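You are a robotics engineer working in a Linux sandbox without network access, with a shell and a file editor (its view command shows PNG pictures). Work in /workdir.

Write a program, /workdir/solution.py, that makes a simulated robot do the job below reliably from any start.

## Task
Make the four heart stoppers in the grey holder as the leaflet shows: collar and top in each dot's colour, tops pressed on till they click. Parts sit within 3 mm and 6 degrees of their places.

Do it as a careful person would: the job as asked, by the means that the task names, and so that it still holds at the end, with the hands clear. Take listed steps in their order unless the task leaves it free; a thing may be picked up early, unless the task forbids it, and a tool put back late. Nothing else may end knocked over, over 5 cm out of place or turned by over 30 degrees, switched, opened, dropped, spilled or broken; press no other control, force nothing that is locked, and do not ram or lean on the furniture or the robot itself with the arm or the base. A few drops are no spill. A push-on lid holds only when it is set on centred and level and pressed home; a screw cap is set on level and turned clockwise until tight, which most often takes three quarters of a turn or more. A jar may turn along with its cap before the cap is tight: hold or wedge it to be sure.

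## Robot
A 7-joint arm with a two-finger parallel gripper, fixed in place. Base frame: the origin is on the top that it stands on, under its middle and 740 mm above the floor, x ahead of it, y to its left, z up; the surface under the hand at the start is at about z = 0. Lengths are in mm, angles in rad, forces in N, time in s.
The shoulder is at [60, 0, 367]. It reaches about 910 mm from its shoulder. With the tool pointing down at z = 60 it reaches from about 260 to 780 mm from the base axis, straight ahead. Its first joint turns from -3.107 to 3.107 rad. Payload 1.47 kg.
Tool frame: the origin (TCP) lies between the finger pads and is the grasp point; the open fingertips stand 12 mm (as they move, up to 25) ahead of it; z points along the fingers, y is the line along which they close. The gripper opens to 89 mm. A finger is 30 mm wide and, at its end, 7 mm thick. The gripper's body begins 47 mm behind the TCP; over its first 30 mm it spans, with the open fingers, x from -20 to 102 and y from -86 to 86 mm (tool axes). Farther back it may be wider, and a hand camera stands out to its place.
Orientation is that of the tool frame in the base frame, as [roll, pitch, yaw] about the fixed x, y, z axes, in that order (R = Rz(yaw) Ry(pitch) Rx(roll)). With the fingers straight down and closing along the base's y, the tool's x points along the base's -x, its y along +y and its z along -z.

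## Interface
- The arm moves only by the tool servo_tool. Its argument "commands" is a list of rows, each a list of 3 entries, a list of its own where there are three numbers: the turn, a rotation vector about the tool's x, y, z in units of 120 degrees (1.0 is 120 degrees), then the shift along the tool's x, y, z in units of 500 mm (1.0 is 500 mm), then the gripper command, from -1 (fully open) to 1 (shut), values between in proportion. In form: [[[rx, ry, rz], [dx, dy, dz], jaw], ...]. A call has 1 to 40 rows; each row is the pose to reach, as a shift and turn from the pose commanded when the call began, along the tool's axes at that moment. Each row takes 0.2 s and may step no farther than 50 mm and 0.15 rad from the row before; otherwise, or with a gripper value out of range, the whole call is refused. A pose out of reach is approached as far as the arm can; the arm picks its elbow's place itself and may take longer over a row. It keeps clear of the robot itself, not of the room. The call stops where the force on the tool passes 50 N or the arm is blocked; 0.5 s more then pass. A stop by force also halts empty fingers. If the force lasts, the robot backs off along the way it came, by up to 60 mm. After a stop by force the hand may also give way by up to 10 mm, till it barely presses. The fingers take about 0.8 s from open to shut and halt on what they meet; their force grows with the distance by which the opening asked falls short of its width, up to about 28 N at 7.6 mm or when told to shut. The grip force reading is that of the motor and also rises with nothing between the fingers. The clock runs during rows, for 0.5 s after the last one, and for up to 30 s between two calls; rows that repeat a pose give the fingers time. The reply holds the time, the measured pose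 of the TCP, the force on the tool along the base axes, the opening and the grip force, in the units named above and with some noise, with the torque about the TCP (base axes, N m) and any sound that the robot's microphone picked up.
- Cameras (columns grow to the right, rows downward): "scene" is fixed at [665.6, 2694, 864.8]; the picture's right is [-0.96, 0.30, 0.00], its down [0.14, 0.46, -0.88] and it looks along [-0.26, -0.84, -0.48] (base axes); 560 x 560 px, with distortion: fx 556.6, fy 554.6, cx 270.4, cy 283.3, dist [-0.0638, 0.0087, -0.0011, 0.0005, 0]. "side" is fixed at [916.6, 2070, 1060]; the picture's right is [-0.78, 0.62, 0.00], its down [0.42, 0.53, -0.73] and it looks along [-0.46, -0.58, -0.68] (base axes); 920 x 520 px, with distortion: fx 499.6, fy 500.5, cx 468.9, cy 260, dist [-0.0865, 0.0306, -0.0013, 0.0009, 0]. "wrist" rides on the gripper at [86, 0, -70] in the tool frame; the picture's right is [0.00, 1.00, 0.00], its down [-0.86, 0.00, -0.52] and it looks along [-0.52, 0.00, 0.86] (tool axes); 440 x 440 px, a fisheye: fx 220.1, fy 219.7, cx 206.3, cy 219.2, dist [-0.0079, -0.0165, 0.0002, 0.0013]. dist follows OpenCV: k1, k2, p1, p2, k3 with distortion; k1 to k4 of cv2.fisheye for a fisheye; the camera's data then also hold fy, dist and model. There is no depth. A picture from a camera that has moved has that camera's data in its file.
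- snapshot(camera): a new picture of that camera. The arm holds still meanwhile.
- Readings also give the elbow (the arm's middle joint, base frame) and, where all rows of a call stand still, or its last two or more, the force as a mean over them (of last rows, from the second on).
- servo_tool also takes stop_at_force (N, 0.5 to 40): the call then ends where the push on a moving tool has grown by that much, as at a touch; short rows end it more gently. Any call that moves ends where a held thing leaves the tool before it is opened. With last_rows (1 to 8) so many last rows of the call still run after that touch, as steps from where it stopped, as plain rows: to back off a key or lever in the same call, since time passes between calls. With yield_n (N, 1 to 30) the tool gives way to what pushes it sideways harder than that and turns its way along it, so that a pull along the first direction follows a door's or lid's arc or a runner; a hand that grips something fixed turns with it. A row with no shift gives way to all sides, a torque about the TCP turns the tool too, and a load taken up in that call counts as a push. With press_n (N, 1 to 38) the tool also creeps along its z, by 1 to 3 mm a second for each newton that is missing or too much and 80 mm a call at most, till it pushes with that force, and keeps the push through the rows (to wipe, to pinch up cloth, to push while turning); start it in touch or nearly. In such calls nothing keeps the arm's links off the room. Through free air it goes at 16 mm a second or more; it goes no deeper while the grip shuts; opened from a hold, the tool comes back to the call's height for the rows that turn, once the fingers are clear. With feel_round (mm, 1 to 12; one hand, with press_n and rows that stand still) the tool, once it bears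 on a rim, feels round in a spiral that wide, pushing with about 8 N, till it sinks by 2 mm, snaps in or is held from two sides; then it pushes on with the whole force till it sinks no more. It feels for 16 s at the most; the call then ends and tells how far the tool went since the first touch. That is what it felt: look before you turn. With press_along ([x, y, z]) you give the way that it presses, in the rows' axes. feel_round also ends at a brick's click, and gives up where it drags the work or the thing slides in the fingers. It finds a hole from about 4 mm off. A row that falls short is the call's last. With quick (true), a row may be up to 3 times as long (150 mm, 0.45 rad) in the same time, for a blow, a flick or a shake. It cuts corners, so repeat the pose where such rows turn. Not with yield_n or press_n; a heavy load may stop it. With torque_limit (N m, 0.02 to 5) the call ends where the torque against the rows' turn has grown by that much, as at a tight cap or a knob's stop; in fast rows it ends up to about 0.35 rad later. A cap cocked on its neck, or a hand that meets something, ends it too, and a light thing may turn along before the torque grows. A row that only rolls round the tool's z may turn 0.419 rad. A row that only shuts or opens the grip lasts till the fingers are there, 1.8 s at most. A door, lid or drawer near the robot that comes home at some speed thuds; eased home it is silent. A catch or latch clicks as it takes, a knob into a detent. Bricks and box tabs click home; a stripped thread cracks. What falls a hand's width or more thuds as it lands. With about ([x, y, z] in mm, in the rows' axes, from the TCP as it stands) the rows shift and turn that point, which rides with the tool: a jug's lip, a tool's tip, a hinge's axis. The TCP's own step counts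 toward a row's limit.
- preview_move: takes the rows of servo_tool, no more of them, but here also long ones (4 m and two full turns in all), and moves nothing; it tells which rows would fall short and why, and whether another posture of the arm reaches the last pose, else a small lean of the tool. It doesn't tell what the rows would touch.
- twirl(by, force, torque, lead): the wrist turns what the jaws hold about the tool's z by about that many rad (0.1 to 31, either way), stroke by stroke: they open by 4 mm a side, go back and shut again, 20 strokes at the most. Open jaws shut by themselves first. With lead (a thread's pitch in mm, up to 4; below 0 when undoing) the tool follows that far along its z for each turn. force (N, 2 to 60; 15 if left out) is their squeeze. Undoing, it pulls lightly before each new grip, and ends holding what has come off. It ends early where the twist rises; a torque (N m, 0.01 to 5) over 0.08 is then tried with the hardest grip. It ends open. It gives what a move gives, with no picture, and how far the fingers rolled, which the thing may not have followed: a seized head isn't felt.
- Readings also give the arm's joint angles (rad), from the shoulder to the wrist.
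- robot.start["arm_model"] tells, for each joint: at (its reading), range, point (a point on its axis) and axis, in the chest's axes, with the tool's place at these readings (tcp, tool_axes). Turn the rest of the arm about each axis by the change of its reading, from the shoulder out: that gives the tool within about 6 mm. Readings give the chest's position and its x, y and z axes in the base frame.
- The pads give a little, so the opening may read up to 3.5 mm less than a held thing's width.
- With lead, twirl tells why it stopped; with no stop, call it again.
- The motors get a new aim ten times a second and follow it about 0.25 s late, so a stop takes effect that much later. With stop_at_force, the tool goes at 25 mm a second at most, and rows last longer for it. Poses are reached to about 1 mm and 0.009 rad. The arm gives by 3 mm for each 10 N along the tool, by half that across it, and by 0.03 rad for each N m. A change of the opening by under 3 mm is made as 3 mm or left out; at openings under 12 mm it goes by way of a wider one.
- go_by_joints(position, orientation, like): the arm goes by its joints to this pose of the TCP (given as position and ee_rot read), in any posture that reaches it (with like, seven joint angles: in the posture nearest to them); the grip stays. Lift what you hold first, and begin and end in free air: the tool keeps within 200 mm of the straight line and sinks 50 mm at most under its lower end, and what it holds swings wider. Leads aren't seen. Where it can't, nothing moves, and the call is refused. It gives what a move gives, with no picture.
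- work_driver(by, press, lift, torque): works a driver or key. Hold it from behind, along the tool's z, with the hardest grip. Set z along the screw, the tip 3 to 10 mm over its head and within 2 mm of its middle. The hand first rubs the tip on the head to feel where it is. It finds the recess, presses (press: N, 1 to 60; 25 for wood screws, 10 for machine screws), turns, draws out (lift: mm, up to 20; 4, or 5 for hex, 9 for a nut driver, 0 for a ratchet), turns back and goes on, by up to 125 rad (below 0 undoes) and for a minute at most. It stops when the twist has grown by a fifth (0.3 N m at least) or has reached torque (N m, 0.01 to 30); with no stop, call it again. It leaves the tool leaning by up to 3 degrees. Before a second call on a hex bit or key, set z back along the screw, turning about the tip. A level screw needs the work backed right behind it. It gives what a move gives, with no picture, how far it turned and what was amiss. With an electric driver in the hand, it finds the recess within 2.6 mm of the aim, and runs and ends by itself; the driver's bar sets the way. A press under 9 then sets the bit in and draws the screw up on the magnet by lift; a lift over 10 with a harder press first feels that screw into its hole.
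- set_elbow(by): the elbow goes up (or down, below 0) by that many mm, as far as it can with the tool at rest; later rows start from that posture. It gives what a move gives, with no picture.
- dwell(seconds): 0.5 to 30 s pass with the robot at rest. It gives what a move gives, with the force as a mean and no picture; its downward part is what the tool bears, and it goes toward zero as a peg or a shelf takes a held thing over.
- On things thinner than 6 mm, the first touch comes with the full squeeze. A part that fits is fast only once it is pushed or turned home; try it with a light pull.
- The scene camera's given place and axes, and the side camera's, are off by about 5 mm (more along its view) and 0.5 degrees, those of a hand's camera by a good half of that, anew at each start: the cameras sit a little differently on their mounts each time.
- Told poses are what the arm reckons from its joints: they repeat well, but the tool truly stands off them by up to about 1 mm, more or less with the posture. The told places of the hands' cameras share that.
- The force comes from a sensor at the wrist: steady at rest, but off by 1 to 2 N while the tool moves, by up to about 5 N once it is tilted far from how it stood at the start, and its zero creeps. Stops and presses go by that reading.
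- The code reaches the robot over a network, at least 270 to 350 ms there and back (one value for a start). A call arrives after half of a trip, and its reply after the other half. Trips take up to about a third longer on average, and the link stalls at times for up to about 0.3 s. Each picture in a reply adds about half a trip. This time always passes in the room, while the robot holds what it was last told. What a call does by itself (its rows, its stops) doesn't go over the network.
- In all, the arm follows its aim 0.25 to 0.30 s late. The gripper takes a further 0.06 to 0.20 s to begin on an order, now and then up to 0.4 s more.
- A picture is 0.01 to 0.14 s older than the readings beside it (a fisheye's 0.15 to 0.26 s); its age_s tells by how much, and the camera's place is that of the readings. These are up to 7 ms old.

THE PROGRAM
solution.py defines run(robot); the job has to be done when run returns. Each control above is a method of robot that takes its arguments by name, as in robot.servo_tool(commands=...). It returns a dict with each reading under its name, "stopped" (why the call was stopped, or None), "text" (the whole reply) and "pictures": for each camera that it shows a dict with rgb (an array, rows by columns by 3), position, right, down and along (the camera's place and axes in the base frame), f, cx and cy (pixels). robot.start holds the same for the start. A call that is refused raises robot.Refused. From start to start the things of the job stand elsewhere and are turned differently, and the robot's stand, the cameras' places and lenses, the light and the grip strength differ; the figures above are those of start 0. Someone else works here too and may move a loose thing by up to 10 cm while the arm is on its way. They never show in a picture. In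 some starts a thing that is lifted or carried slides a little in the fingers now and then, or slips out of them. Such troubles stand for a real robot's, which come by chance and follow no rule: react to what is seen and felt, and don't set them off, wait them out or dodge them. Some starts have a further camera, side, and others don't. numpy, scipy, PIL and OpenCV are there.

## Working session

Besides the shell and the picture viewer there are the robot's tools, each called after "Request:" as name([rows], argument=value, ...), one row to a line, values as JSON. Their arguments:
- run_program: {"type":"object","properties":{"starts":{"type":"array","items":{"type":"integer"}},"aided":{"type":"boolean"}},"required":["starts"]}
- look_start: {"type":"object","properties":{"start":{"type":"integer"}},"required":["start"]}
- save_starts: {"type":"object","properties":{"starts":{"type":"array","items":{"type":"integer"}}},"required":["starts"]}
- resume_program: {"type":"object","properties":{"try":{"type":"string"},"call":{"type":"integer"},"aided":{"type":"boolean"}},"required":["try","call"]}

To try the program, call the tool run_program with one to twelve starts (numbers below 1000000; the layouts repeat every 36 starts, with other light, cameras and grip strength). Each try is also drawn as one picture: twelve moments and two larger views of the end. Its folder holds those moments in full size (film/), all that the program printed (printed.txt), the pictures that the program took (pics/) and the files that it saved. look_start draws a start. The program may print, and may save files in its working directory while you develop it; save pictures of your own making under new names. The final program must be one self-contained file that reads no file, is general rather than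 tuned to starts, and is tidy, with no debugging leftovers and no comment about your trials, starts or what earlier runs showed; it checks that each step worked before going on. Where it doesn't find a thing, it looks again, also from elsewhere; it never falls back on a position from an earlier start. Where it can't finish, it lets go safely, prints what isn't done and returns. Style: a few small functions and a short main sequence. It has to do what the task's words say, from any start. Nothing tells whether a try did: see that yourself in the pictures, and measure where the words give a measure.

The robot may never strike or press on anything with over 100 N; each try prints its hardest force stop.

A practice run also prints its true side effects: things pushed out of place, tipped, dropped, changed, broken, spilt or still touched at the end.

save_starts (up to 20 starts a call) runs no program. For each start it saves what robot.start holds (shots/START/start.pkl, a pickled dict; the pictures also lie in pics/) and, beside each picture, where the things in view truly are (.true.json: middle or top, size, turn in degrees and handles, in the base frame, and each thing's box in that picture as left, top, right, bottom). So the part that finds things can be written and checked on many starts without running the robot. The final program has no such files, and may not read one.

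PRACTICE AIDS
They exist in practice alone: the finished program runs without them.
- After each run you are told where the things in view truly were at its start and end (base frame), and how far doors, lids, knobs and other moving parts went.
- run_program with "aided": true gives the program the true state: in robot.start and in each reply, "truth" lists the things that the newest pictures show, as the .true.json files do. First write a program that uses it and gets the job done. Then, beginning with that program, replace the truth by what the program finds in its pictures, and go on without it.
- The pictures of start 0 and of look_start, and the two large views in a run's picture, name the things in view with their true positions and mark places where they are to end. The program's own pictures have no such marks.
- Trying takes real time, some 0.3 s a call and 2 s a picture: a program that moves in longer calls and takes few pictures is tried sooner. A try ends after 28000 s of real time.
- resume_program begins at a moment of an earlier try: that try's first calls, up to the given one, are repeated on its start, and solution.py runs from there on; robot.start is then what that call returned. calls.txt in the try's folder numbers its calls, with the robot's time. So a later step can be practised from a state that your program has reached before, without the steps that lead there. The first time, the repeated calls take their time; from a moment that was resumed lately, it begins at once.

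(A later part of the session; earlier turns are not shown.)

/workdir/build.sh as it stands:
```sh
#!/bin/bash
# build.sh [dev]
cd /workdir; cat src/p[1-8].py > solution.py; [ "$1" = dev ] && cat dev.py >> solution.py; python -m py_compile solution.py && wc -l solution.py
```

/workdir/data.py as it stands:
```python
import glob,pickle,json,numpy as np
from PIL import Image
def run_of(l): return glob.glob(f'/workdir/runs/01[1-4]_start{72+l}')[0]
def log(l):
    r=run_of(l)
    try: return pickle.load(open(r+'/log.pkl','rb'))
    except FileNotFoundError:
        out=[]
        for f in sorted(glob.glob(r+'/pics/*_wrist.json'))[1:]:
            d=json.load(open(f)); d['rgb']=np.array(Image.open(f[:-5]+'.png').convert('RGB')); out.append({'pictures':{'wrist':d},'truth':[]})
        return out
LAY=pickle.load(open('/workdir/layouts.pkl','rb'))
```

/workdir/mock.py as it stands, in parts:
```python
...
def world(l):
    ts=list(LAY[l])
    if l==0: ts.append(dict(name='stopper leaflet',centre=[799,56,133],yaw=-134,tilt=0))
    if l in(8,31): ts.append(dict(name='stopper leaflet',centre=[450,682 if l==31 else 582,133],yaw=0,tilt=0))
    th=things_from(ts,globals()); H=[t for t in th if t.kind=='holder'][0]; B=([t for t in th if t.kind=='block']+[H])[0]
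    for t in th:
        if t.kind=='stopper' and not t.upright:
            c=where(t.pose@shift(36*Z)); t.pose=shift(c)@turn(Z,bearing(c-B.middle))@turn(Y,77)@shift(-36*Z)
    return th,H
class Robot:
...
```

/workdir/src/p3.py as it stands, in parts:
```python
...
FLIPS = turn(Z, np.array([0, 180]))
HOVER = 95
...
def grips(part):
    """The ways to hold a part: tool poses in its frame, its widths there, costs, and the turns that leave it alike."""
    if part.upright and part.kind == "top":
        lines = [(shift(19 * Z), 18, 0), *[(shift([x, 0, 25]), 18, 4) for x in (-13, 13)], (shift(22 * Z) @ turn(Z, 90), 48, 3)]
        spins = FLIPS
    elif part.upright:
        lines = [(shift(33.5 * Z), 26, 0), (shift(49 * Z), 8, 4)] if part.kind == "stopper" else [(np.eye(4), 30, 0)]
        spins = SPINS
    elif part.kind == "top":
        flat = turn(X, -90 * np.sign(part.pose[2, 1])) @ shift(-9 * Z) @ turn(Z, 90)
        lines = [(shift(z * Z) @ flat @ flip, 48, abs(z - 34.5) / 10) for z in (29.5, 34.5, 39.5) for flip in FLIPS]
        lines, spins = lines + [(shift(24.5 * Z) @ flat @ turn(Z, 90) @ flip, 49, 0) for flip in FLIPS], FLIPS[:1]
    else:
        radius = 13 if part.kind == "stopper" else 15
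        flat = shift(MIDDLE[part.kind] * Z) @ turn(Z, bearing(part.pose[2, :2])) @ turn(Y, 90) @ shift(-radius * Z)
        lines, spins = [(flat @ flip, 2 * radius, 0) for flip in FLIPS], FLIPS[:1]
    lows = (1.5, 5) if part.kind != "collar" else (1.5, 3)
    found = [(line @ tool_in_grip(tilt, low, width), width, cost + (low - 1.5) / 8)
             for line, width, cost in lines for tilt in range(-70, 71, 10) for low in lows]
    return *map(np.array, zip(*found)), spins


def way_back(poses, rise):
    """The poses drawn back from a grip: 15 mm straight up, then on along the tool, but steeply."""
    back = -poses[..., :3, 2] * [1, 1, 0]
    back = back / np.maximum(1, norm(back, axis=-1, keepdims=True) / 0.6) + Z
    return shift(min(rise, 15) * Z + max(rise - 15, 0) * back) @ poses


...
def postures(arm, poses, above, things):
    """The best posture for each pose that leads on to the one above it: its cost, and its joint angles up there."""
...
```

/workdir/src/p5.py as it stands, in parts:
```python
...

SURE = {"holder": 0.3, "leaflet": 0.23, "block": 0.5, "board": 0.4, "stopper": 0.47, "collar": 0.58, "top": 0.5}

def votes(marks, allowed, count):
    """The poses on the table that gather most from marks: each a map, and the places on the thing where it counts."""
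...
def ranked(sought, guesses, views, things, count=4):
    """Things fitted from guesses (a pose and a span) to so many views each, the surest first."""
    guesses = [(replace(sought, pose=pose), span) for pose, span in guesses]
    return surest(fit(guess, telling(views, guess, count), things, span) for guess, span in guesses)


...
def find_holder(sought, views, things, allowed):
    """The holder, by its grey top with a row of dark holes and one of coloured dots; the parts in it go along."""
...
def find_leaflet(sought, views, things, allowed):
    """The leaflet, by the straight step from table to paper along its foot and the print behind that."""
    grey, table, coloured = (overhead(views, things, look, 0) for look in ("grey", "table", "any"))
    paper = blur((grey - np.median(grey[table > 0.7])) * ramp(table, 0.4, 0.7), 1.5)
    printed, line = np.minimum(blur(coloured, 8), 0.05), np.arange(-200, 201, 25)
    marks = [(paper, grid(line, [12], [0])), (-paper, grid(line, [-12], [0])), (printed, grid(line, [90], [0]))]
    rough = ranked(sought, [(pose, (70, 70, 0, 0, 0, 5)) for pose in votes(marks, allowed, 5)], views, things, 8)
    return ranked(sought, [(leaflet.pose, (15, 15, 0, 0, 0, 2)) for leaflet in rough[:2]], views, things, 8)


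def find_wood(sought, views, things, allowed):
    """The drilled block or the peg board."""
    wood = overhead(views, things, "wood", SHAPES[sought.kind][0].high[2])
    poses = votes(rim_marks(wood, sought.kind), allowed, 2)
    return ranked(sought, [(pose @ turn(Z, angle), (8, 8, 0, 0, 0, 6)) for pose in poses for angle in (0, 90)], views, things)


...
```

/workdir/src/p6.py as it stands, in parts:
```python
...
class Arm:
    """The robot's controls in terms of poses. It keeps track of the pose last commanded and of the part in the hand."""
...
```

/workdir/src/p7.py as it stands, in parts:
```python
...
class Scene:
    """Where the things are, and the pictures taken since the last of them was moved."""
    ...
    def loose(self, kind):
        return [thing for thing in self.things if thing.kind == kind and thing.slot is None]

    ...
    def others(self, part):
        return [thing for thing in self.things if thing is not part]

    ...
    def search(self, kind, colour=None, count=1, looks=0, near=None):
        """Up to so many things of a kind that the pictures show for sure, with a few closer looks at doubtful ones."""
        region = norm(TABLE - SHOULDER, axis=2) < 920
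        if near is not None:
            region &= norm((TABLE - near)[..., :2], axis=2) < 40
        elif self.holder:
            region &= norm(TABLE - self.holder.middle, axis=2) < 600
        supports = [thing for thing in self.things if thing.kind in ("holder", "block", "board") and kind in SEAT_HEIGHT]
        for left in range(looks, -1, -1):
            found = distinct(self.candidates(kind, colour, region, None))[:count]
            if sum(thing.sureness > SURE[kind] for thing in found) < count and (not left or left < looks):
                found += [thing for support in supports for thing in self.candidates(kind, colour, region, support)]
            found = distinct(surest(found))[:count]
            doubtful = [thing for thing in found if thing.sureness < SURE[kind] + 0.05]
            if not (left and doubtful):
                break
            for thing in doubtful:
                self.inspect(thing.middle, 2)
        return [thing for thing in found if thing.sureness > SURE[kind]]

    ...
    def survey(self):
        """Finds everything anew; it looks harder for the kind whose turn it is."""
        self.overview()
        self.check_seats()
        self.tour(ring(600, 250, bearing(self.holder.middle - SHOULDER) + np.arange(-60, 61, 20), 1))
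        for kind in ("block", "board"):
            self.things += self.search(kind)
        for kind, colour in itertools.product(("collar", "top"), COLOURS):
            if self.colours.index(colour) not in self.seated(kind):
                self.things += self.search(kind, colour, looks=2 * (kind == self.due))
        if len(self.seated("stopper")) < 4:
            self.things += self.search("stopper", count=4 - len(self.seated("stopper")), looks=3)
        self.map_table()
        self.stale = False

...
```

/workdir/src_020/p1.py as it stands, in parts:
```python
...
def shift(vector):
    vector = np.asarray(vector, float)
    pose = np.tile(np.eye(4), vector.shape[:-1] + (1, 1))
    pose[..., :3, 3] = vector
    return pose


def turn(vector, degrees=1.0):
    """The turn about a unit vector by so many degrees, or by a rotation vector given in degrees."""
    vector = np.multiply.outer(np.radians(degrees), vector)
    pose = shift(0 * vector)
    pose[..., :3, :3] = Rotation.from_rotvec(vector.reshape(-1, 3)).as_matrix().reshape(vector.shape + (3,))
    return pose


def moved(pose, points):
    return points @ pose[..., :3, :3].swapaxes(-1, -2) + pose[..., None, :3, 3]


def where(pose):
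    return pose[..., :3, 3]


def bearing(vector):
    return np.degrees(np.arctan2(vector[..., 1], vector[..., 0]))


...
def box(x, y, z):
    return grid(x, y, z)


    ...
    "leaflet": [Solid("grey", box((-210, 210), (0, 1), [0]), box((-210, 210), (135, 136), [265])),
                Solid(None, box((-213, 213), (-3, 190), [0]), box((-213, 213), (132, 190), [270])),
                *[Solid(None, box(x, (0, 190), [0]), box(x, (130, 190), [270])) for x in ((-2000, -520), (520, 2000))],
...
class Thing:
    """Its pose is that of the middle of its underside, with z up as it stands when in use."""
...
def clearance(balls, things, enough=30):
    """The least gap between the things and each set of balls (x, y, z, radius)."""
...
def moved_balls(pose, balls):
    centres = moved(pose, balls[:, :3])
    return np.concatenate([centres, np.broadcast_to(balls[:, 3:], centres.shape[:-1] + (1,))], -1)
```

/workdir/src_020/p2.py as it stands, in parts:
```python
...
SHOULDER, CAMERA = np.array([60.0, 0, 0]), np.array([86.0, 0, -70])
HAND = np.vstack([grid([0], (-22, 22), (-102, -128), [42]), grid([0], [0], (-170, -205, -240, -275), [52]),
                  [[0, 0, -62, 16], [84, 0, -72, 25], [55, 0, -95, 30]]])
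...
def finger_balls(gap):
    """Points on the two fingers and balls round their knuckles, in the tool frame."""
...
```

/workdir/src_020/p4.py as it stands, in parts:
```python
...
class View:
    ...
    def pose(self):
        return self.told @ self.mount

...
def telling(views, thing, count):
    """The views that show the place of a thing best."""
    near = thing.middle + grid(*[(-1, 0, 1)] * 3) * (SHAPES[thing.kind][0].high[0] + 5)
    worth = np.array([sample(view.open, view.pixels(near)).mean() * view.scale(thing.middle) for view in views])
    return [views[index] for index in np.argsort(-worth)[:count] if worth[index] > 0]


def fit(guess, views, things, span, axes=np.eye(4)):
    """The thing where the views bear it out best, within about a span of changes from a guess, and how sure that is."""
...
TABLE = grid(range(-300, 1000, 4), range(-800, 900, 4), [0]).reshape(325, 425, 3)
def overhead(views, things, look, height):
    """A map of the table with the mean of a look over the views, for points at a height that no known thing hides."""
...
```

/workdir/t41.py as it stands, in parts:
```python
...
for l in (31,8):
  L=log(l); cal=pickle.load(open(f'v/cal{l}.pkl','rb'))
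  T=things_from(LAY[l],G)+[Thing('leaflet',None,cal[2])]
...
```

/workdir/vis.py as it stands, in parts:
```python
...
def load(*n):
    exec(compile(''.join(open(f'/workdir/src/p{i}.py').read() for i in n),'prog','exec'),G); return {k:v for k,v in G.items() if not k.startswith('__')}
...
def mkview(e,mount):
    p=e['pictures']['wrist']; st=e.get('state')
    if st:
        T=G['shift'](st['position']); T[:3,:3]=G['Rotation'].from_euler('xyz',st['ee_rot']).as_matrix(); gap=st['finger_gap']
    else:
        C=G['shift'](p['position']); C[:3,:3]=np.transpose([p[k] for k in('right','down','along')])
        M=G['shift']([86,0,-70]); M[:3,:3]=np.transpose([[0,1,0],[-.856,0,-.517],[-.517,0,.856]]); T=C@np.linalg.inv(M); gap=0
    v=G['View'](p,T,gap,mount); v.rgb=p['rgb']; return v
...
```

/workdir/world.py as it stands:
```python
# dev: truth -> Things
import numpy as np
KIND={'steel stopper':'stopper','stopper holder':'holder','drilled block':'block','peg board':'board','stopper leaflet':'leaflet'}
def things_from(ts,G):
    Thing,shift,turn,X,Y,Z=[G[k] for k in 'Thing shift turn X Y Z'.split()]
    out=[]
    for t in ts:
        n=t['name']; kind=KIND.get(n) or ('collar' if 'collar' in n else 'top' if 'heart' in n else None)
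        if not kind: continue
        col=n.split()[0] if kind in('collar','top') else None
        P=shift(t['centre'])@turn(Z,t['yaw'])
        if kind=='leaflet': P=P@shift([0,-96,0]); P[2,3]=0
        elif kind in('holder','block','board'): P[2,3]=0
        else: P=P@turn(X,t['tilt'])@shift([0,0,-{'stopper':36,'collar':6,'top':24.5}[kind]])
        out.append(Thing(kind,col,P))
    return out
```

View /workdir/v/m.png

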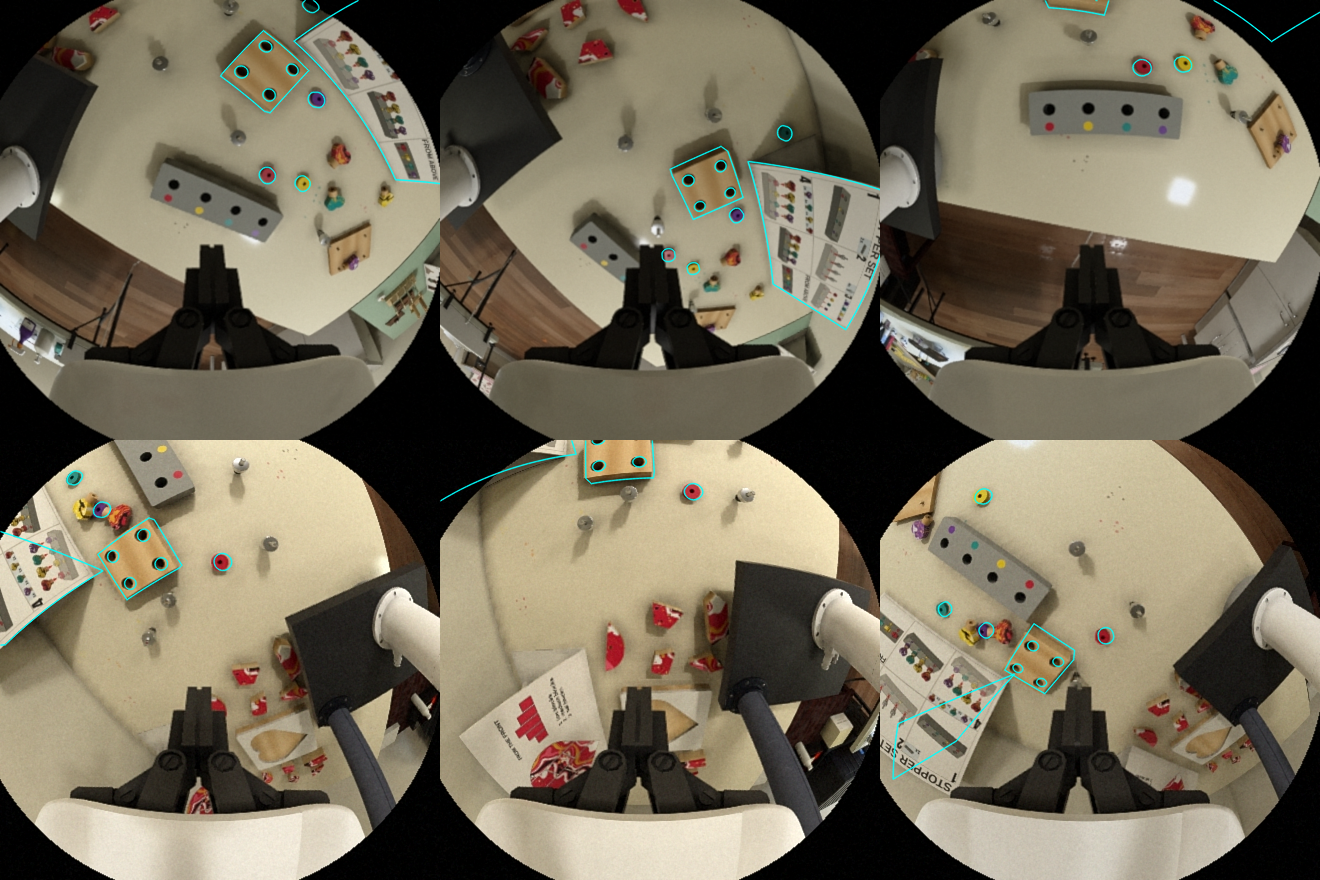

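```bash
cd /workdir && export OMP_NUM_THREADS=1 OPENBLAS_NUM_THREADS=1 && cat par.sh; cat > t42.py <<'E'
from vis import *
globals().update(load(1,2,3,4,5,6,7))
for l in map(int,sys.argv[1:]):
    L=log(l); mount=np.eye(4); V=[mkview(e,mount) for e in L[:10]]
    th=[Thing('stand',None,np.eye(4))]; region=norm(TABLE-SHOULDER,axis=2)<920
    H=find_holder(Thing('holder',None,np.eye(4)),V,th,region)[0]; th.append(H)
    region&=norm(TABLE-H.middle,axis=2)<600
    F=find_leaflet(Thing('leaflet',None,np.eye(4)),V,th,region)
    T=[t for t in things_from(LAY[l],G) if t.kind=='leaflet']
    print(l,f'H {H.sureness:.2f}',[(where(f.pose)[:2].round().tolist(),round(bearing(f.pose[:3,0])),round(float(f.sureness),2)) for f in F],'true',[(where(f.pose)[:2].round().tolist(),round(bearing(f.pose[:3,0]))) for f in T],flush=True)
E
./par.sh t42.py $(seq 0 35)
```

```text
#!/bin/bash
# par.sh script layouts... : run on two cores
export OMP_NUM_THREADS=1 OPENBLAS_NUM_THREADS=1
s=$1; shift; a=("$@"); n=$(( (${#a[@]}+1)/2 ))
python $s ${a[@]:0:$n} > v/a.txt 2>&1 & python $s ${a[@]:$n} > v/b.txt 2>&1; wait; cat v/a.txt v/b.txt
0 H 0.55 [([724.0, 110.0], -134, 0.4), ([724.0, 110.0], -134, 0.4)] true []
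1 H 0.57 [([337.0, 400.0], -90, 0.3), ([-252.0, 192.0], -90, 0.18)] true [([336.0, 400.0], -90)]
2 H 0.46 [([587.0, -102.0], -136, 0.27), ([-80.0, -47.0], -179, 0.03)] true [([584.0, -105.0], -135)]
3 H 0.51 [([487.0, 239.0], -91, 0.3), ([562.0, 477.0], -159, 0.13)] true [([485.0, 240.0], -91)]
4 H 0.36 [([386.0, 301.0], -90, 0.31), ([258.0, 365.0], 90, 0.07)] true [([386.0, 300.0], -90)]
5 H 0.49 [([451.0, -136.0], -137, 0.27), ([346.0, -235.0], -136, 0.1)] true [([455.0, -139.0], -137)]
6 H 0.35 [([534.0, -74.0], -130, 0.25), ([110.0, 35.0], 108, 0.11)] true [([528.0, -74.0], -132)]
7 H 0.54 [([447.0, -494.0], 180, 0.39), ([30.0, -169.0], 178, 0.14)] true [([450.0, -486.0], 180)]
8 H 0.47 [([573.0, 496.0], -1, 0.42), ([628.0, -104.0], 0, 0.25)] true []
9 H 0.59 [([296.0, -387.0], 179, 0.33), ([61.0, 32.0], 108, 0.1)] true [([300.0, -386.0], 180)]
10 H 0.52 [([593.0, -87.0], -137, 0.32), ([15.0, 140.0], 106, 0.1)] true [([591.0, -88.0], -137)]
11 H 0.52 [([426.0, 285.0], -90, 0.29), ([215.0, 220.0], -88, 0.08)] true [([429.0, 287.0], -90)]
12 H 0.48 [([520.0, -16.0], -136, 0.25), ([850.0, 54.0], 154, 0.09)] true [([525.0, -17.0], -136)]
13 H 0.50 [([389.0, 347.0], -89, 0.29), ([-200.0, 298.0], -90, 0.23)] true [([386.0, 350.0], -90)]
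14 H 0.55 [([435.0, 244.0], -91, 0.32), ([218.0, 319.0], -90, 0.07)] true [([436.0, 250.0], -90)]
15 H 0.52 [([485.0, 350.0], -90, 0.39), ([334.0, 419.0], 89, 0.08)] true [([486.0, 350.0], -90)]
16 H 0.51 [([492.0, 320.0], -90, 0.34), ([237.0, 1027.0], 1, 0.24)] true [([490.0, 319.0], -90)]
17 H 0.54 [([537.0, 75.0], -138, 0.37), ([400.0, -5.0], -152, 0.12)] true [([541.0, 81.0], -138)]
18 H 0.38 [([556.0, -130.0], -135, 0.34), ([556.0, -130.0], -135, 0.34)] true [([555.0, -131.0], -135)]
19 H 0.47 [([655.0, 45.0], -134, 0.35), ([49.0, 93.0], 85, 0.06)] true [([656.0, 45.0], -134)]
20 H 0.48 [([591.0, 114.0], -135, 0.39), ([80.0, -85.0], -177, 0.08)] true [([591.0, 116.0], -135)]
21 H 0.57 [([436.0, 330.0], -90, 0.32), ([196.0, 240.0], -97, 0.08)] true [([435.0, 332.0], -89)]
22 H 0.51 [([486.0, 348.0], -90, 0.39), ([494.0, 387.0], 90, 0.14)] true [([486.0, 350.0], -90)]
23 H 0.48 [([452.0, 487.0], 0, 0.42), ([213.0, 675.0], -82, 0.14)] true [([450.0, 486.0], 0)]
24 H 0.45 [([492.0, 271.0], -88, 0.29), ([-2.0, 267.0], 90, 0.11)] true [([487.0, 280.0], -90)]
25 H 0.35 [([544.0, -77.0], -135, 0.36), ([800.0, 52.0], -157, 0.13)] true [([546.0, -73.0], -135)]
26 H 0.49 [([348.0, -426.0], -177, 0.3), ([-28.0, -168.0], 180, 0.11)] true [([349.0, -425.0], -177)]
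27 H 0.45 [([532.0, -13.0], -136, 0.28), ([861.0, 59.0], 155, 0.09)] true [([532.0, -14.0], -136)]
28 H 0.49 [([487.0, 335.0], -90, 0.31), ([58.0, 78.0], 89, 0.03)] true [([488.0, 335.0], -90)]
29 H 0.55 [([435.0, 245.0], -91, 0.31), ([-46.0, 205.0], -177, 0.06)] true [([436.0, 250.0], -90)]
30 H 0.46 [([378.0, 311.0], -90, 0.27), ([11.0, 243.0], -10, 0.13)] true [([379.0, 313.0], -90)]
31 H 0.53 [([547.0, 491.0], 0, 0.43), ([487.0, 639.0], -135, 0.17)] true []
32 H 0.57 [([454.0, -484.0], 180, 0.42), ([9.0, -162.0], -179, 0.11)] true [([458.0, -481.0], 180)]
33 H 0.62 [([485.0, -131.0], -135, 0.34), ([485.0, -131.0], -135, 0.34)] true [([485.0, -131.0], -135)]
34 H 0.37 [([422.0, 281.0], -93, 0.32), ([264.0, 348.0], 78, 0.11)] true [([424.0, 286.0], -93)]
35 H 0.50 [([448.0, -485.0], 180, 0.41), ([68.0, -176.0], 174, 0.11)] true [([450.0, -486.0], 180)]
```

```bash
cd /workdir && export OMP_NUM_THREADS=1 OPENBLAS_NUM_THREADS=1 && cat > t43.py <<'E'
from vis import *
globals().update(load(1,2,3,4,5,6,7))
for l in map(int,sys.argv[1:]):
    L=log(l); cal=pickle.load(open(f'v/cal{l}.pkl','rb')); V=[mkview(e,cal[0]) for e in L]
    T=things_from(LAY[l],G); F=[t for t in T if t.kind=='leaflet']
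    if not F: continue
    th=[Thing('stand',None,np.eye(4))]+[t for t in T if t.kind=='holder']
    out=[]
    for d in ([6,5,0],[-6,-5,0]):
      g=replace(F[0],pose=F[0].pose@shift(d))
      f=fit(g,telling(V,g,8),th,(15,15,0,0,0,2)); e=inv(F[0].pose)@f.pose; out.append((where(e)[:2].round(1).tolist(),round(float(bearing(e[:3,0])),1),round(float(f.sureness),2)))
    print(l,len(V),out,flush=True)
E
./par.sh t43.py $(seq 0 35)
```

```text
1 16 [([0.1, 1.4], -0.1, 0.42), ([0.2, 1.4], -0.1, 0.42)]
2 16 [([-2.4, 2.5], -0.3, 0.34), ([-2.2, 2.5], -0.3, 0.34)]
3 16 [([0.8, 1.8], 0.3, 0.39), ([0.7, 1.8], 0.3, 0.39)]
4 16 [([-1.1, 1.4], -0.0, 0.38), ([-1.2, 1.4], -0.0, 0.38)]
5 16 [([0.6, 0.9], 0.2, 0.38), ([0.5, 0.9], 0.2, 0.38)]
6 16 [([-0.8, 1.9], 0.7, 0.39), ([-0.8, 1.8], 0.7, 0.39)]
7 16 [([0.1, 3.6], -0.1, 0.4), ([0.4, 3.6], 0.0, 0.4)]
9 16 [([-1.5, 2.1], -0.1, 0.33), ([-1.5, 2.2], -0.1, 0.33)]
10 16 [([-0.8, 2.6], 0.3, 0.36), ([-1.3, 2.7], 0.3, 0.36)]
11 16 [([-2.7, 2.2], -0.2, 0.34), ([-2.5, 2.2], -0.2, 0.34)]
12 16 [([-0.0, 2.9], 0.2, 0.32), ([-0.1, 2.8], 0.1, 0.32)]
13 16 [([-1.0, 1.6], 0.1, 0.34), ([-0.8, 1.7], 0.2, 0.34)]
14 16 [([-0.1, 3.0], -0.1, 0.37), ([-0.3, 2.9], -0.2, 0.37)]
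15 16 [([-0.8, 2.5], -0.2, 0.4), ([-0.8, 2.4], -0.2, 0.4)]
16 16 [([-1.5, 2.7], 0.0, 0.37), ([-1.7, 2.6], -0.1, 0.37)]
17 16 [([1.3, 0.7], 0.6, 0.42), ([0.8, 0.7], 0.6, 0.42)]
18 16 [([-1.3, 2.4], 0.2, 0.38), ([-1.3, 2.4], 0.2, 0.38)]
19 16 [([-0.3, 1.5], -0.5, 0.42), ([-0.1, 1.5], -0.5, 0.42)]
20 16 [([-0.6, 0.2], 0.2, 0.44), ([-0.3, 0.2], 0.3, 0.44)]
21 16 [([-0.1, 1.6], -0.4, 0.39), ([-0.2, 1.6], -0.4, 0.39)]
22 16 [([-1.4, 2.4], -0.2, 0.44), ([-1.2, 2.4], -0.2, 0.44)]
23 16 [([-0.8, 0.9], 0.1, 0.39), ([-0.7, 1.0], 0.1, 0.39)]
24 16 [([-1.3, 2.2], -0.2, 0.35), ([-0.7, 2.1], 0.1, 0.38)]
25 16 [([-3.3, 2.7], -0.6, 0.36), ([-2.8, 2.8], -0.5, 0.36)]
26 17 [([-0.5, 0.8], -0.2, 0.33), ([-0.4, 0.9], -0.2, 0.33)]
27 16 [([0.1, 1.1], -0.0, 0.37), ([0.0, 1.1], -0.0, 0.37)]
28 16 [([0.5, 0.7], 0.4, 0.33), ([0.3, 0.7], 0.4, 0.32)]
29 16 [([-0.9, 1.4], -0.3, 0.32), ([-0.2, 1.0], -0.1, 0.33)]
30 16 [([-0.1, 1.1], -0.1, 0.28), ([-0.1, 1.1], -0.1, 0.28)]
32 17 [([-0.7, 2.9], -0.2, 0.45), ([-0.8, 2.8], -0.3, 0.47)]
33 16 [([0.3, 1.9], 0.0, 0.35), ([0.4, 2.1], 0.0, 0.35)]
34 16 [([0.1, 3.8], 0.7, 0.32), ([-0.2, 3.6], 0.6, 0.32)]
35 17 [([-0.6, 2.2], 0.0, 0.43), ([-0.6, 2.2], 0.1, 0.43)]
```

```bash
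cd /workdir && export OMP_NUM_THREADS=1 OPENBLAS_NUM_THREADS=1 && python - <<'E'
s=open('mock.py').read()
s=s.replace("centre=[450,682 if l==31 else 582,133]","centre=[547,585,133] if l==31 else [573,592,133]")
open('mock.py','w').write(s)
s=open('src/p5.py').read()
s=s.replace('"leaflet": 0.23','"leaflet": 0.19')
s=s.replace('''    rough = ranked(sought, [(pose, (70, 70, 0, 0, 0, 5)) for pose in votes(marks, allowed, 5)], views, things, 8)
''','''    facing = [pose for pose in votes(marks, allowed, 12) if moved(inv(pose), SHOULDER[None])[0, 1] < -180]
    rough = ranked(sought, [(pose, (70, 70, 0, 0, 0, 5)) for pose in facing[:5]], views, things, 8)
''')
s=s.replace('"""The leaflet, by the straight step from table to paper along its foot and the print behind that."""','"""The leaflet that faces the robot, by the step from table to paper along its foot and the print behind that."""')
open('src/p5.py','w').write(s)
s=open('src/p7.py').read()
s=s.replace('''        for kind in ("block", "board"):
            self.things += self.search(kind)
''','''        for leaflet in self.loose("leaflet"):
            leaflet.pose = fit(leaflet, telling(self.views, leaflet, 8), self.others(leaflet), (15, 15, 0, 0, 0, 2)).pose
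        for kind in ("block", "board"):
            self.things += self.search(kind)
''')
open('src/p7.py','w').write(s)
s=open('src/p1.py').read()
s=s.replace("box((-213, 213), (-3, 190), [0]), box((-213, 213), (132, 190), [270])","box((-213, 213), (-5, 190), [0]), box((-213, 213), (130, 190), [270])")
open('src/p1.py','w').write(s)
E
./par.sh t42.py $(seq 0 35) | cut -c1-130; (python mock.py 8 1 > /tmp/m1.txt 2>&1 &  python mock.py -v 31 > /tmp/m2.txt 2>&1; wait); cat /tmp/m1.txt /tmp/m2.txt | grep -v route | uniq -c
```

```text
0 H 0.55 [([724.0, 110.0], -134, 0.4), ([724.0, 110.0], -134, 0.4)] true []
1 H 0.57 [([337.0, 400.0], -90, 0.3), ([7.0, 270.0], -7, 0.1)] true [([336.0, 400.0], -90)]
2 H 0.46 [([587.0, -102.0], -136, 0.27), ([1053.0, 280.0], -43, 0.11)] true [([584.0, -105.0], -135)]
3 H 0.51 [([487.0, 239.0], -91, 0.3), ([638.0, -41.0], -24, 0.08)] true [([485.0, 240.0], -91)]
4 H 0.36 [([386.0, 301.0], -90, 0.31), ([-38.0, 292.0], 90, 0.21)] true [([386.0, 300.0], -90)]
5 H 0.49 [([451.0, -136.0], -137, 0.27), ([949.0, 432.0], -44, 0.27)] true [([455.0, -139.0], -137)]
6 H 0.35 [([535.0, -74.0], -130, 0.25)] true [([528.0, -74.0], -132)]
7 H 0.54 [([447.0, -494.0], 180, 0.39), ([943.0, -426.0], 166, 0.15)] true [([450.0, -486.0], 180)]
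8 H 0.47 [([573.0, 496.0], -1, 0.42), ([572.0, 496.0], -1, 0.42)] true []
9 H 0.59 [([295.0, -387.0], 179, 0.33), ([-145.0, -40.0], 169, 0.09)] true [([300.0, -386.0], 180)]
10 H 0.52 [([593.0, -87.0], -137, 0.32), ([849.0, 322.0], -146, 0.06)] true [([591.0, -88.0], -137)]
11 H 0.52 [([426.0, 285.0], -90, 0.29), ([-19.0, 230.0], 90, 0.21)] true [([429.0, 287.0], -90)]
12 H 0.48 [([520.0, -16.0], -136, 0.25), ([966.0, 354.0], -42, 0.09)] true [([525.0, -17.0], -136)]
13 H 0.50 [([389.0, 347.0], -89, 0.29), ([278.0, 1066.0], -7, 0.23)] true [([386.0, 350.0], -90)]
14 H 0.55 [([435.0, 244.0], -91, 0.32), ([-11.0, 279.0], 0, 0.1)] true [([436.0, 250.0], -90)]
15 H 0.52 [([485.0, 350.0], -90, 0.39), ([26.0, 269.0], -2, 0.1)] true [([486.0, 350.0], -90)]
16 H 0.51 [([492.0, 320.0], -90, 0.34), ([237.0, 1027.0], 1, 0.24)] true [([490.0, 319.0], -90)]
17 H 0.54 [([537.0, 75.0], -138, 0.37), ([-98.0, 20.0], 93, 0.09)] true [([541.0, 81.0], -138)]
18 H 0.38 [([556.0, -130.0], -135, 0.34), ([734.0, 53.0], -134, 0.12)] true [([555.0, -131.0], -135)]
19 H 0.47 [([655.0, 45.0], -134, 0.35), ([608.0, -214.0], -47, 0.08)] true [([656.0, 45.0], -134)]
20 H 0.48 [([591.0, 114.0], -135, 0.39), ([100.0, 231.0], 3, 0.08)] true [([591.0, 116.0], -135)]
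21 H 0.57 [([436.0, 330.0], -90, 0.32), ([60.0, 267.0], 2, 0.13)] true [([435.0, 332.0], -89)]
22 H 0.51 [([486.0, 348.0], -90, 0.39), ([486.0, 348.0], -90, 0.39)] true [([486.0, 350.0], -90)]
23 H 0.48 [([452.0, 487.0], 0, 0.42), ([213.0, 675.0], -82, 0.14)] true [([450.0, 486.0], 0)]
24 H 0.45 [([491.0, 271.0], -88, 0.29), ([341.0, 315.0], -88, 0.11)] true [([487.0, 280.0], -90)]
25 H 0.35 [([543.0, -77.0], -135, 0.36)] true [([546.0, -73.0], -135)]
26 H 0.49 [([348.0, -426.0], -177, 0.3), ([934.0, -498.0], -105, 0.09)] true [([349.0, -425.0], -177)]
27 H 0.45 [([532.0, -13.0], -136, 0.28), ([966.0, 352.0], -44, 0.08)] true [([532.0, -14.0], -136)]
28 H 0.49 [([487.0, 335.0], -90, 0.31), ([425.0, 1084.0], 1, 0.29)] true [([488.0, 335.0], -90)]
29 H 0.55 [([436.0, 245.0], -91, 0.31), ([182.0, 963.0], 0, 0.23)] true [([436.0, 250.0], -90)]
30 H 0.46 [([378.0, 311.0], -90, 0.27), ([26.0, 328.0], 1, 0.11)] true [([379.0, 313.0], -90)]
31 H 0.53 [([545.0, 490.0], 1, 0.42), ([147.0, 704.0], 0, 0.15)] true []
32 H 0.57 [([454.0, -484.0], 179, 0.42), ([99.0, -702.0], 180, 0.14)] true [([458.0, -481.0], 180)]
33 H 0.62 [([485.0, -131.0], -135, 0.34), ([485.0, -131.0], -135, 0.34)] true [([485.0, -131.0], -135)]
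34 H 0.37 [([423.0, 281.0], -92, 0.32), ([60.0, 279.0], 3, 0.12)] true [([424.0, 286.0], -93)]
35 H 0.50 [([448.0, -485.0], 180, 0.41), ([88.0, -700.0], -180, 0.14)] true [([450.0, -486.0], 180)]
      1 layout 8
      1    pick red top [429. 387.  10.] cost 12.1 w48/58 tilt 13
      1 All four heart stoppers are made.
      1    picks 17 calls 282 t 40
      1 layout 1
      1    pick stopper [412. 668.  41.] cost 9.4 w8/18 tilt 30
      1 All four heart stoppers are made.
      1    picks 16 calls 285 t 35
      1 layout 31
      1    pick stopper [217. 444.  41.] cost 1.8 w26/44 tilt 0
      1    pick stopper [370. 268.  41.] cost 2.0 w26/44 tilt 10
      1    pick stopper [198. 294.  41.] cost 2.4 w26/44 tilt 10
      1    pick stopper [672. 234.  41.] cost 2.4 w26/44 tilt 10
      1    pick purple top [841. 237.  26.] cost 13.0 w48/66 tilt 47
      1    pick purple top [628.   64.   10.2] cost 3.9 w48/66 tilt 53
      1    pick red top [559. 381.  10.] cost 5.3 w48/66 tilt 13
      1    pick teal top [627. 313.  10.] cost 4.5 w48/66 tilt 13
      1    pick red collar [471. 250.   6.] cost 2.0 w30/48 tilt 10
      1    pick yellow collar [542. 287.   6.] cost 1.6 w30/48 tilt 10
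      1    pick teal collar [308. 590.   6.] cost 4.8 w30/48 tilt 20
      1    pick purple collar [442. 429.   6.] cost 1.1 w30/48 tilt 0
      1    pick purple top [404.    0.   24.5] cost 2.1 w18/36 tilt 0
      1    pick red top [660.  128.   24.5] cost 1.6 w18/36 tilt 0
      1    pick teal top [596.   32.   24.5] cost 0.9 w18/36 tilt 0
     21 Setback: none of the parts needed next can be found and gripped
      1 Not done: top at hole 2
      1    picks 15 calls 852 t 64
```

```bash
cd /workdir && export OMP_NUM_THREADS=1 OPENBLAS_NUM_THREADS=1 && cat > t40.py <<'E'
import sys
sys.argv=['x']
exec(open('mock.py').read())
np.set_printoptions(precision=2)
print([round(norm((where([t for t in world(l)[0] if t.kind=='leaflet'][0].pose)-world(l)[1].middle)[:2])) for l in range(36)])
R=Robot(31); arm=Arm(R); sc=Scene(arm); sc.things+=R.th; sc.holder=R.H
part=[t for t in R.th if t.kind=='top' and t.colour=='yellow'][0]
sc.things=[t for t in sc.things if t.kind not in('stopper','collar','top')]+[part]
others=sc.others(part)
holds,widths,costs,spins=grips(part)
for play in (18,10):
  for width in np.unique(widths):
    st=np.flatnonzero(widths==width)
    poses=(part.pose@spins[:,None]@holds[st]).reshape(-1,4,4)
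    balls=np.vstack([finger_balls(width+play),HAND])
    G=np.array([clearance(moved_balls(way_back(poses,r),balls),others) for r in (0,6,18,40,65,HOVER)]).T
    F=moved_balls(poses, balls).dot([0, 0, 1, -1]).min(1)
    c,j=postures(arm,poses,way_back(poses,HOVER),others)
    c0,j0=postures(arm,poses,poses,[])
    for i in np.argsort(-G.min(1)+100*~np.isfinite(c0))[:5]:
        print(play,width,'z',poses[i][:3,2].round(2),'x',poses[i][:3,0].round(2),G[i].round(1),F[i].round(1),c[i].round(1),c0[i].round(1),j0[i].round(1))
E
python t40.py
```

```text
[205, 178, 202, 165, 178, 93, 140, 204, 223, 176, 171, 188, 196, 206, 171, 184, 186, 145, 157, 161, 171, 178, 143, 202, 203, 200, 262, 151, 299, 249, 292, 360, 179, 167, 210, 180]
18 48 z [-0.86  0.23 -0.45] x [ 0.44 -0.12 -0.89] [26.1 28.1 30.  30.  30.  30. ] -38.0 inf inf [0.2 1.5 0.4 0.5 0.1 1.9 0.8]
18 48 z [-0.86  0.23 -0.45] x [-0.44  0.12  0.89] [26.1 28.1 30.  30.  30.  30. ] 7.0 inf inf [ 0.2  1.5  0.4  0.5  0.1  1.9 -2.4]
18 48 z [-0.77  0.21 -0.6 ] x [-0.58  0.16  0.8 ] [26.1 28.5 30.  30.  30.  30. ] 7.4 inf inf [ 0.3  1.5  0.3  0.5  0.1  1.8 -2.4]
18 48 z [-0.77  0.21 -0.6 ] x [ 0.58 -0.16 -0.8 ] [26.1 28.5 30.  30.  30.  30. ] -17.7 inf inf [0.3 1.5 0.3 0.5 0.1 1.8 0.7]
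18 48 z [-0.86  0.23 -0.45] x [ 0.44 -0.12 -0.89] [24.8 26.8 30.  30.  30.  30. ] -41.4 inf inf [0.2 1.5 0.4 0.5 0.1 1.9 0.8]
18 49 z [ 0.17  0.75 -0.64] x [0.21 0.61 0.76] [30. 30. 30. 30. 30. 30.] 2.7 inf inf [ 0.3  1.8  0.7  0.2  0.2  0.8 -1.4]
18 49 z [ 0.17  0.75 -0.64] x [0.21 0.61 0.76] [30. 30. 30. 30. 30. 30.] 6.2 inf inf [ 0.4  1.8  0.7  0.1  0.2  0.8 -1.3]
18 49 z [ 0.23  0.91 -0.34] x [-0.14 -0.32 -0.94] [30. 30. 30. 30. 30. 30.] -51.4 inf inf [0.3 1.8 0.8 0.3 0.7 0.7 1.3]
18 49 z [ 0.23  0.91 -0.34] x [-0.14 -0.32 -0.94] [30. 30. 30. 30. 30. 30.] -54.9 inf inf [0.2 1.8 0.9 0.5 0.5 0.7 1.3]
18 49 z [ 0.2   0.84 -0.5 ] x [0.17 0.47 0.86] [30. 30. 30. 30. 30. 30.] 5.6 inf inf [ 0.3  1.8  0.7  0.2  0.5  0.8 -1.6]
10 48 z [-0.77  0.21 -0.6 ] x [ 0.58 -0.16 -0.8 ] [27.5 30.  30.  30.  30.  30. ] -17.7 inf inf [0.3 1.5 0.3 0.5 0.1 1.8 0.7]
10 48 z [-0.77  0.21 -0.6 ] x [-0.58  0.16  0.8 ] [27.5 30.  30.  30.  30.  30. ] 6.3 inf inf [ 0.3  1.5  0.3  0.5  0.1  1.8 -2.4]
10 48 z [-0.86  0.23 -0.45] x [-0.44  0.12  0.89] [27. 29. 30. 30. 30. 30.] 6.2 inf inf [ 0.2  1.5  0.4  0.5  0.1  1.9 -2.4]
10 48 z [-0.86  0.23 -0.45] x [ 0.44 -0.12 -0.89] [27. 29. 30. 30. 30. 30.] -38.0 inf inf [0.2 1.5 0.4 0.5 0.1 1.9 0.8]
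10 48 z [-0.66  0.18 -0.73] x [ 0.71 -0.19 -0.68] [26.6 29.  30.  30.  30.  30. ] 2.4 inf inf [0.3 1.4 0.3 0.5 0.1 1.7 0.7]
10 49 z [ 0.17  0.75 -0.64] x [0.21 0.61 0.76] [30. 30. 30. 30. 30. 30.] 1.7 inf inf [ 0.3  1.8  0.7  0.2  0.2  0.8 -1.4]
10 49 z [ 0.17  0.75 -0.64] x [0.21 0.61 0.76] [30. 30. 30. 30. 30. 30.] 5.2 inf inf [ 0.4  1.8  0.7  0.1  0.2  0.8 -1.3]
10 49 z [ 0.2   0.84 -0.5 ] x [0.17 0.47 0.86] [30. 30. 30. 30. 30. 30.] 1.5 inf inf [ 0.3  1.8  0.7  0.2  0.5  0.7 -1.6]
10 49 z [ 0.23  0.91 -0.34] x [-0.14 -0.32 -0.94] [30. 30. 30. 30. 30. 30.] -51.4 inf inf [0.3 1.8 0.8 0.3 0.7 0.7 1.3]
10 49 z [ 0.2   0.84 -0.5 ] x [0.17 0.47 0.86] [30. 30. 30. 30. 30. 30.] 5.0 inf inf [ 0.3  1.8  0.7  0.2  0.5  0.8 -1.6]
```

```bash
cd /workdir && export OMP_NUM_THREADS=1 OPENBLAS_NUM_THREADS=1 && python - <<'E'
s=open('src/p3.py').read()
a=s.index("        flat = turn(X, -90 * np.sign"); b=s.index("    else:\n        radius = 13")
s=s[:a]+'''        flat = turn(X, -90 * np.sign(part.pose[2, 1])) @ shift(-9 * Z)
        lines = [(shift(z * Z) @ turn(Y, 90), 48, abs(z - 34.5) / 10) for z in (29.5, 34.5, 39.5)]
        lines += [(shift(24.5 * Z), 49, 0), *[(shift([3 * side, 0, 23.5]) @ turn(Y, 31 * side), 54, 4) for side in (-1, 1)]]
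        lines, spins = [(line @ flat @ flip, width, cost) for line, width, cost in lines for flip in FLIPS], FLIPS[:1]
'''+s[b:]
open('src/p3.py','w').write(s)
s=open('src/p5.py').read()
a=s.index("    facing = [pose"); b=s.index("\n\n\ndef find_wood")
s=s[:a]+'''    guesses = [(pose, (70, 70, 0, 0, 0, 5)) for pose in votes(marks, allowed, 10) if facing(pose)][:5]
    guesses = [(found.pose, (15, 15, 0, 0, 0, 2)) for found in ranked(sought, guesses, views, things, 8) if facing(found.pose)]
    return ranked(sought, guesses[:2], views, things, 8)'''+s[b:]
s=s.replace('''    grey, table, coloured = (overhead(views, things, look, 0) for look in ("grey", "table", "any"))
''','''    def facing(pose):
        return moved(inv(pose), SHOULDER[None])[0, 1] < -180 and (norm(TABLE[allowed] - where(pose), axis=1) < 60).any()

    grey, table, coloured = (overhead(views, things, look, 0) for look in ("grey", "table", "any"))
''')
open('src/p5.py','w').write(s)
s=open('src/p7.py').read()
s=s.replace("region &= norm(TABLE - self.holder.middle, axis=2) < 600","region &= norm(TABLE - self.holder.middle, axis=2) < (460 if kind == \"leaflet\" else 600)")
open('src/p7.py','w').write(s)
E
sed -i 's/axis=2)<600/axis=2)<460/' t42.py; ./par.sh t42.py $(seq 0 35) | cut -c1-130; python mock.py -v 31 | grep -v route | uniq -c
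```

```text
0 H 0.55 [([725.0, 111.0], -134, 0.4), ([724.0, 110.0], -134, 0.4)] true []
1 H 0.57 [([337.0, 400.0], -90, 0.3), ([13.0, 269.0], -4, 0.1)] true [([336.0, 400.0], -90)]
2 H 0.46 [([587.0, -102.0], -136, 0.27), ([697.0, -173.0], -89, 0.06)] true [([584.0, -105.0], -135)]
3 H 0.51 [([487.0, 239.0], -91, 0.3)] true [([485.0, 240.0], -91)]
4 H 0.36 [([386.0, 301.0], -90, 0.31), ([32.0, 276.0], 1, 0.1)] true [([386.0, 300.0], -90)]
5 H 0.49 [([451.0, -136.0], -137, 0.27)] true [([455.0, -139.0], -137)]
6 H 0.35 [([534.0, -74.0], -130, 0.25)] true [([528.0, -74.0], -132)]
7 H 0.54 [([447.0, -494.0], 180, 0.39), ([930.0, -367.0], -178, 0.12)] true [([450.0, -486.0], 180)]
8 H 0.47 [([573.0, 496.0], -1, 0.42), ([572.0, 496.0], -1, 0.42)] true []
9 H 0.59 [([296.0, -387.0], 179, 0.33)] true [([300.0, -386.0], 180)]
10 H 0.52 [([593.0, -86.0], -137, 0.32)] true [([591.0, -88.0], -137)]
11 H 0.52 [([426.0, 285.0], -90, 0.29)] true [([429.0, 287.0], -90)]
12 H 0.48 [([520.0, -16.0], -136, 0.25)] true [([525.0, -17.0], -136)]
13 H 0.50 [([389.0, 347.0], -89, 0.29), ([29.0, 274.0], 0, 0.11)] true [([386.0, 350.0], -90)]
14 H 0.55 [([435.0, 243.0], -91, 0.32), ([-11.0, 279.0], 0, 0.1)] true [([436.0, 250.0], -90)]
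15 H 0.52 [([485.0, 350.0], -90, 0.39), ([26.0, 269.0], -2, 0.1)] true [([486.0, 350.0], -90)]
16 H 0.51 [([492.0, 320.0], -90, 0.34), ([267.0, 213.0], -77, 0.06)] true [([490.0, 319.0], -90)]
17 H 0.54 [([537.0, 75.0], -138, 0.37)] true [([541.0, 81.0], -138)]
18 H 0.38 [([556.0, -130.0], -135, 0.34), ([734.0, 53.0], -134, 0.12)] true [([555.0, -131.0], -135)]
19 H 0.47 [([656.0, 45.0], -134, 0.35), ([608.0, -214.0], -47, 0.08)] true [([656.0, 45.0], -134)]
20 H 0.48 [([591.0, 114.0], -135, 0.39), ([101.0, 234.0], 2, 0.08)] true [([591.0, 116.0], -135)]
21 H 0.57 [([436.0, 330.0], -90, 0.32), ([60.0, 268.0], 2, 0.13)] true [([435.0, 332.0], -89)]
22 H 0.51 [([486.0, 348.0], -90, 0.39), ([486.0, 348.0], -90, 0.39)] true [([486.0, 350.0], -90)]
23 H 0.48 [([452.0, 487.0], 0, 0.42), ([438.0, 494.0], -7, 0.24)] true [([450.0, 486.0], 0)]
24 H 0.45 [([491.0, 271.0], -88, 0.29), ([343.0, 133.0], -95, 0.11)] true [([487.0, 280.0], -90)]
25 H 0.36 [([543.0, -77.0], -135, 0.36)] true [([546.0, -73.0], -135)]
26 H 0.49 [([348.0, -426.0], -177, 0.3)] true [([349.0, -425.0], -177)]
27 H 0.45 [([532.0, -13.0], -136, 0.28), ([71.0, 264.0], 15, 0.08)] true [([532.0, -14.0], -136)]
28 H 0.49 [([487.0, 335.0], -90, 0.31), ([287.0, 459.0], -2, 0.13)] true [([488.0, 335.0], -90)]
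29 H 0.55 [([436.0, 245.0], -91, 0.31), ([60.0, 280.0], 2, 0.14)] true [([436.0, 250.0], -90)]
30 H 0.46 [([378.0, 311.0], -90, 0.27), ([26.0, 328.0], 1, 0.11)] true [([379.0, 313.0], -90)]
31 H 0.53 [([547.0, 491.0], 0, 0.43), ([400.0, 416.0], -73, 0.08)] true []
32 H 0.57 [([454.0, -484.0], 179, 0.42), ([741.0, -398.0], 176, 0.07)] true [([458.0, -481.0], 180)]
33 H 0.62 [([485.0, -131.0], -135, 0.34), ([485.0, -131.0], -135, 0.34)] true [([485.0, -131.0], -135)]
34 H 0.37 [([422.0, 281.0], -93, 0.32), ([54.0, 276.0], -1, 0.1)] true [([424.0, 286.0], -93)]
35 H 0.50 [([448.0, -485.0], 180, 0.41)] true [([450.0, -486.0], 180)]
      1 layout 31
      1    pick stopper [217. 444.  41.] cost 1.8 w26/44 tilt 0
      1    pick stopper [370. 268.  41.] cost 2.0 w26/44 tilt 10
      1    pick stopper [198. 294.  41.] cost 2.4 w26/44 tilt 10
      1    pick stopper [672. 234.  41.] cost 2.4 w26/44 tilt 10
      1    pick purple top [841. 237.  26.] cost 13.0 w48/66 tilt 47
      1    pick purple top [628.   64.   10.2] cost 3.9 w48/66 tilt 53
      1    pick red top [559. 381.  10.] cost 5.3 w48/66 tilt 13
      1    pick yellow top [756. 431.  10.] cost 16.1 w54/72 tilt 39
      1    pick yellow top [180.  320.   10.2] cost 3.9 w48/66 tilt 33
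      1    pick teal top [627. 313.  10.] cost 4.4 w48/66 tilt 13
      1    pick red collar [471. 250.   6.] cost 2.1 w30/48 tilt 10
      1    pick yellow collar [542. 287.   6.] cost 1.4 w30/48 tilt 0
      1    pick teal collar [308. 590.   6.] cost 4.6 w30/48 tilt 20
      1    pick purple collar [442. 429.   6.] cost 1.0 w30/48 tilt 0
      1    pick purple top [404.    0.   24.5] cost 1.8 w18/36 tilt 0
      1    pick red top [660.  128.   24.5] cost 1.2 w18/36 tilt 0
      1    pick yellow top [532.   32.   24.5] cost 1.1 w18/36 tilt 0
      1    pick teal top [660.   -0.   24.5] cost 0.7 w18/36 tilt 0
      1 All four heart stoppers are made.
      1    picks 18 calls 301 t 44
```

```bash
cd /workdir && ./build.sh dev
```

```text
1443 solution.py
```

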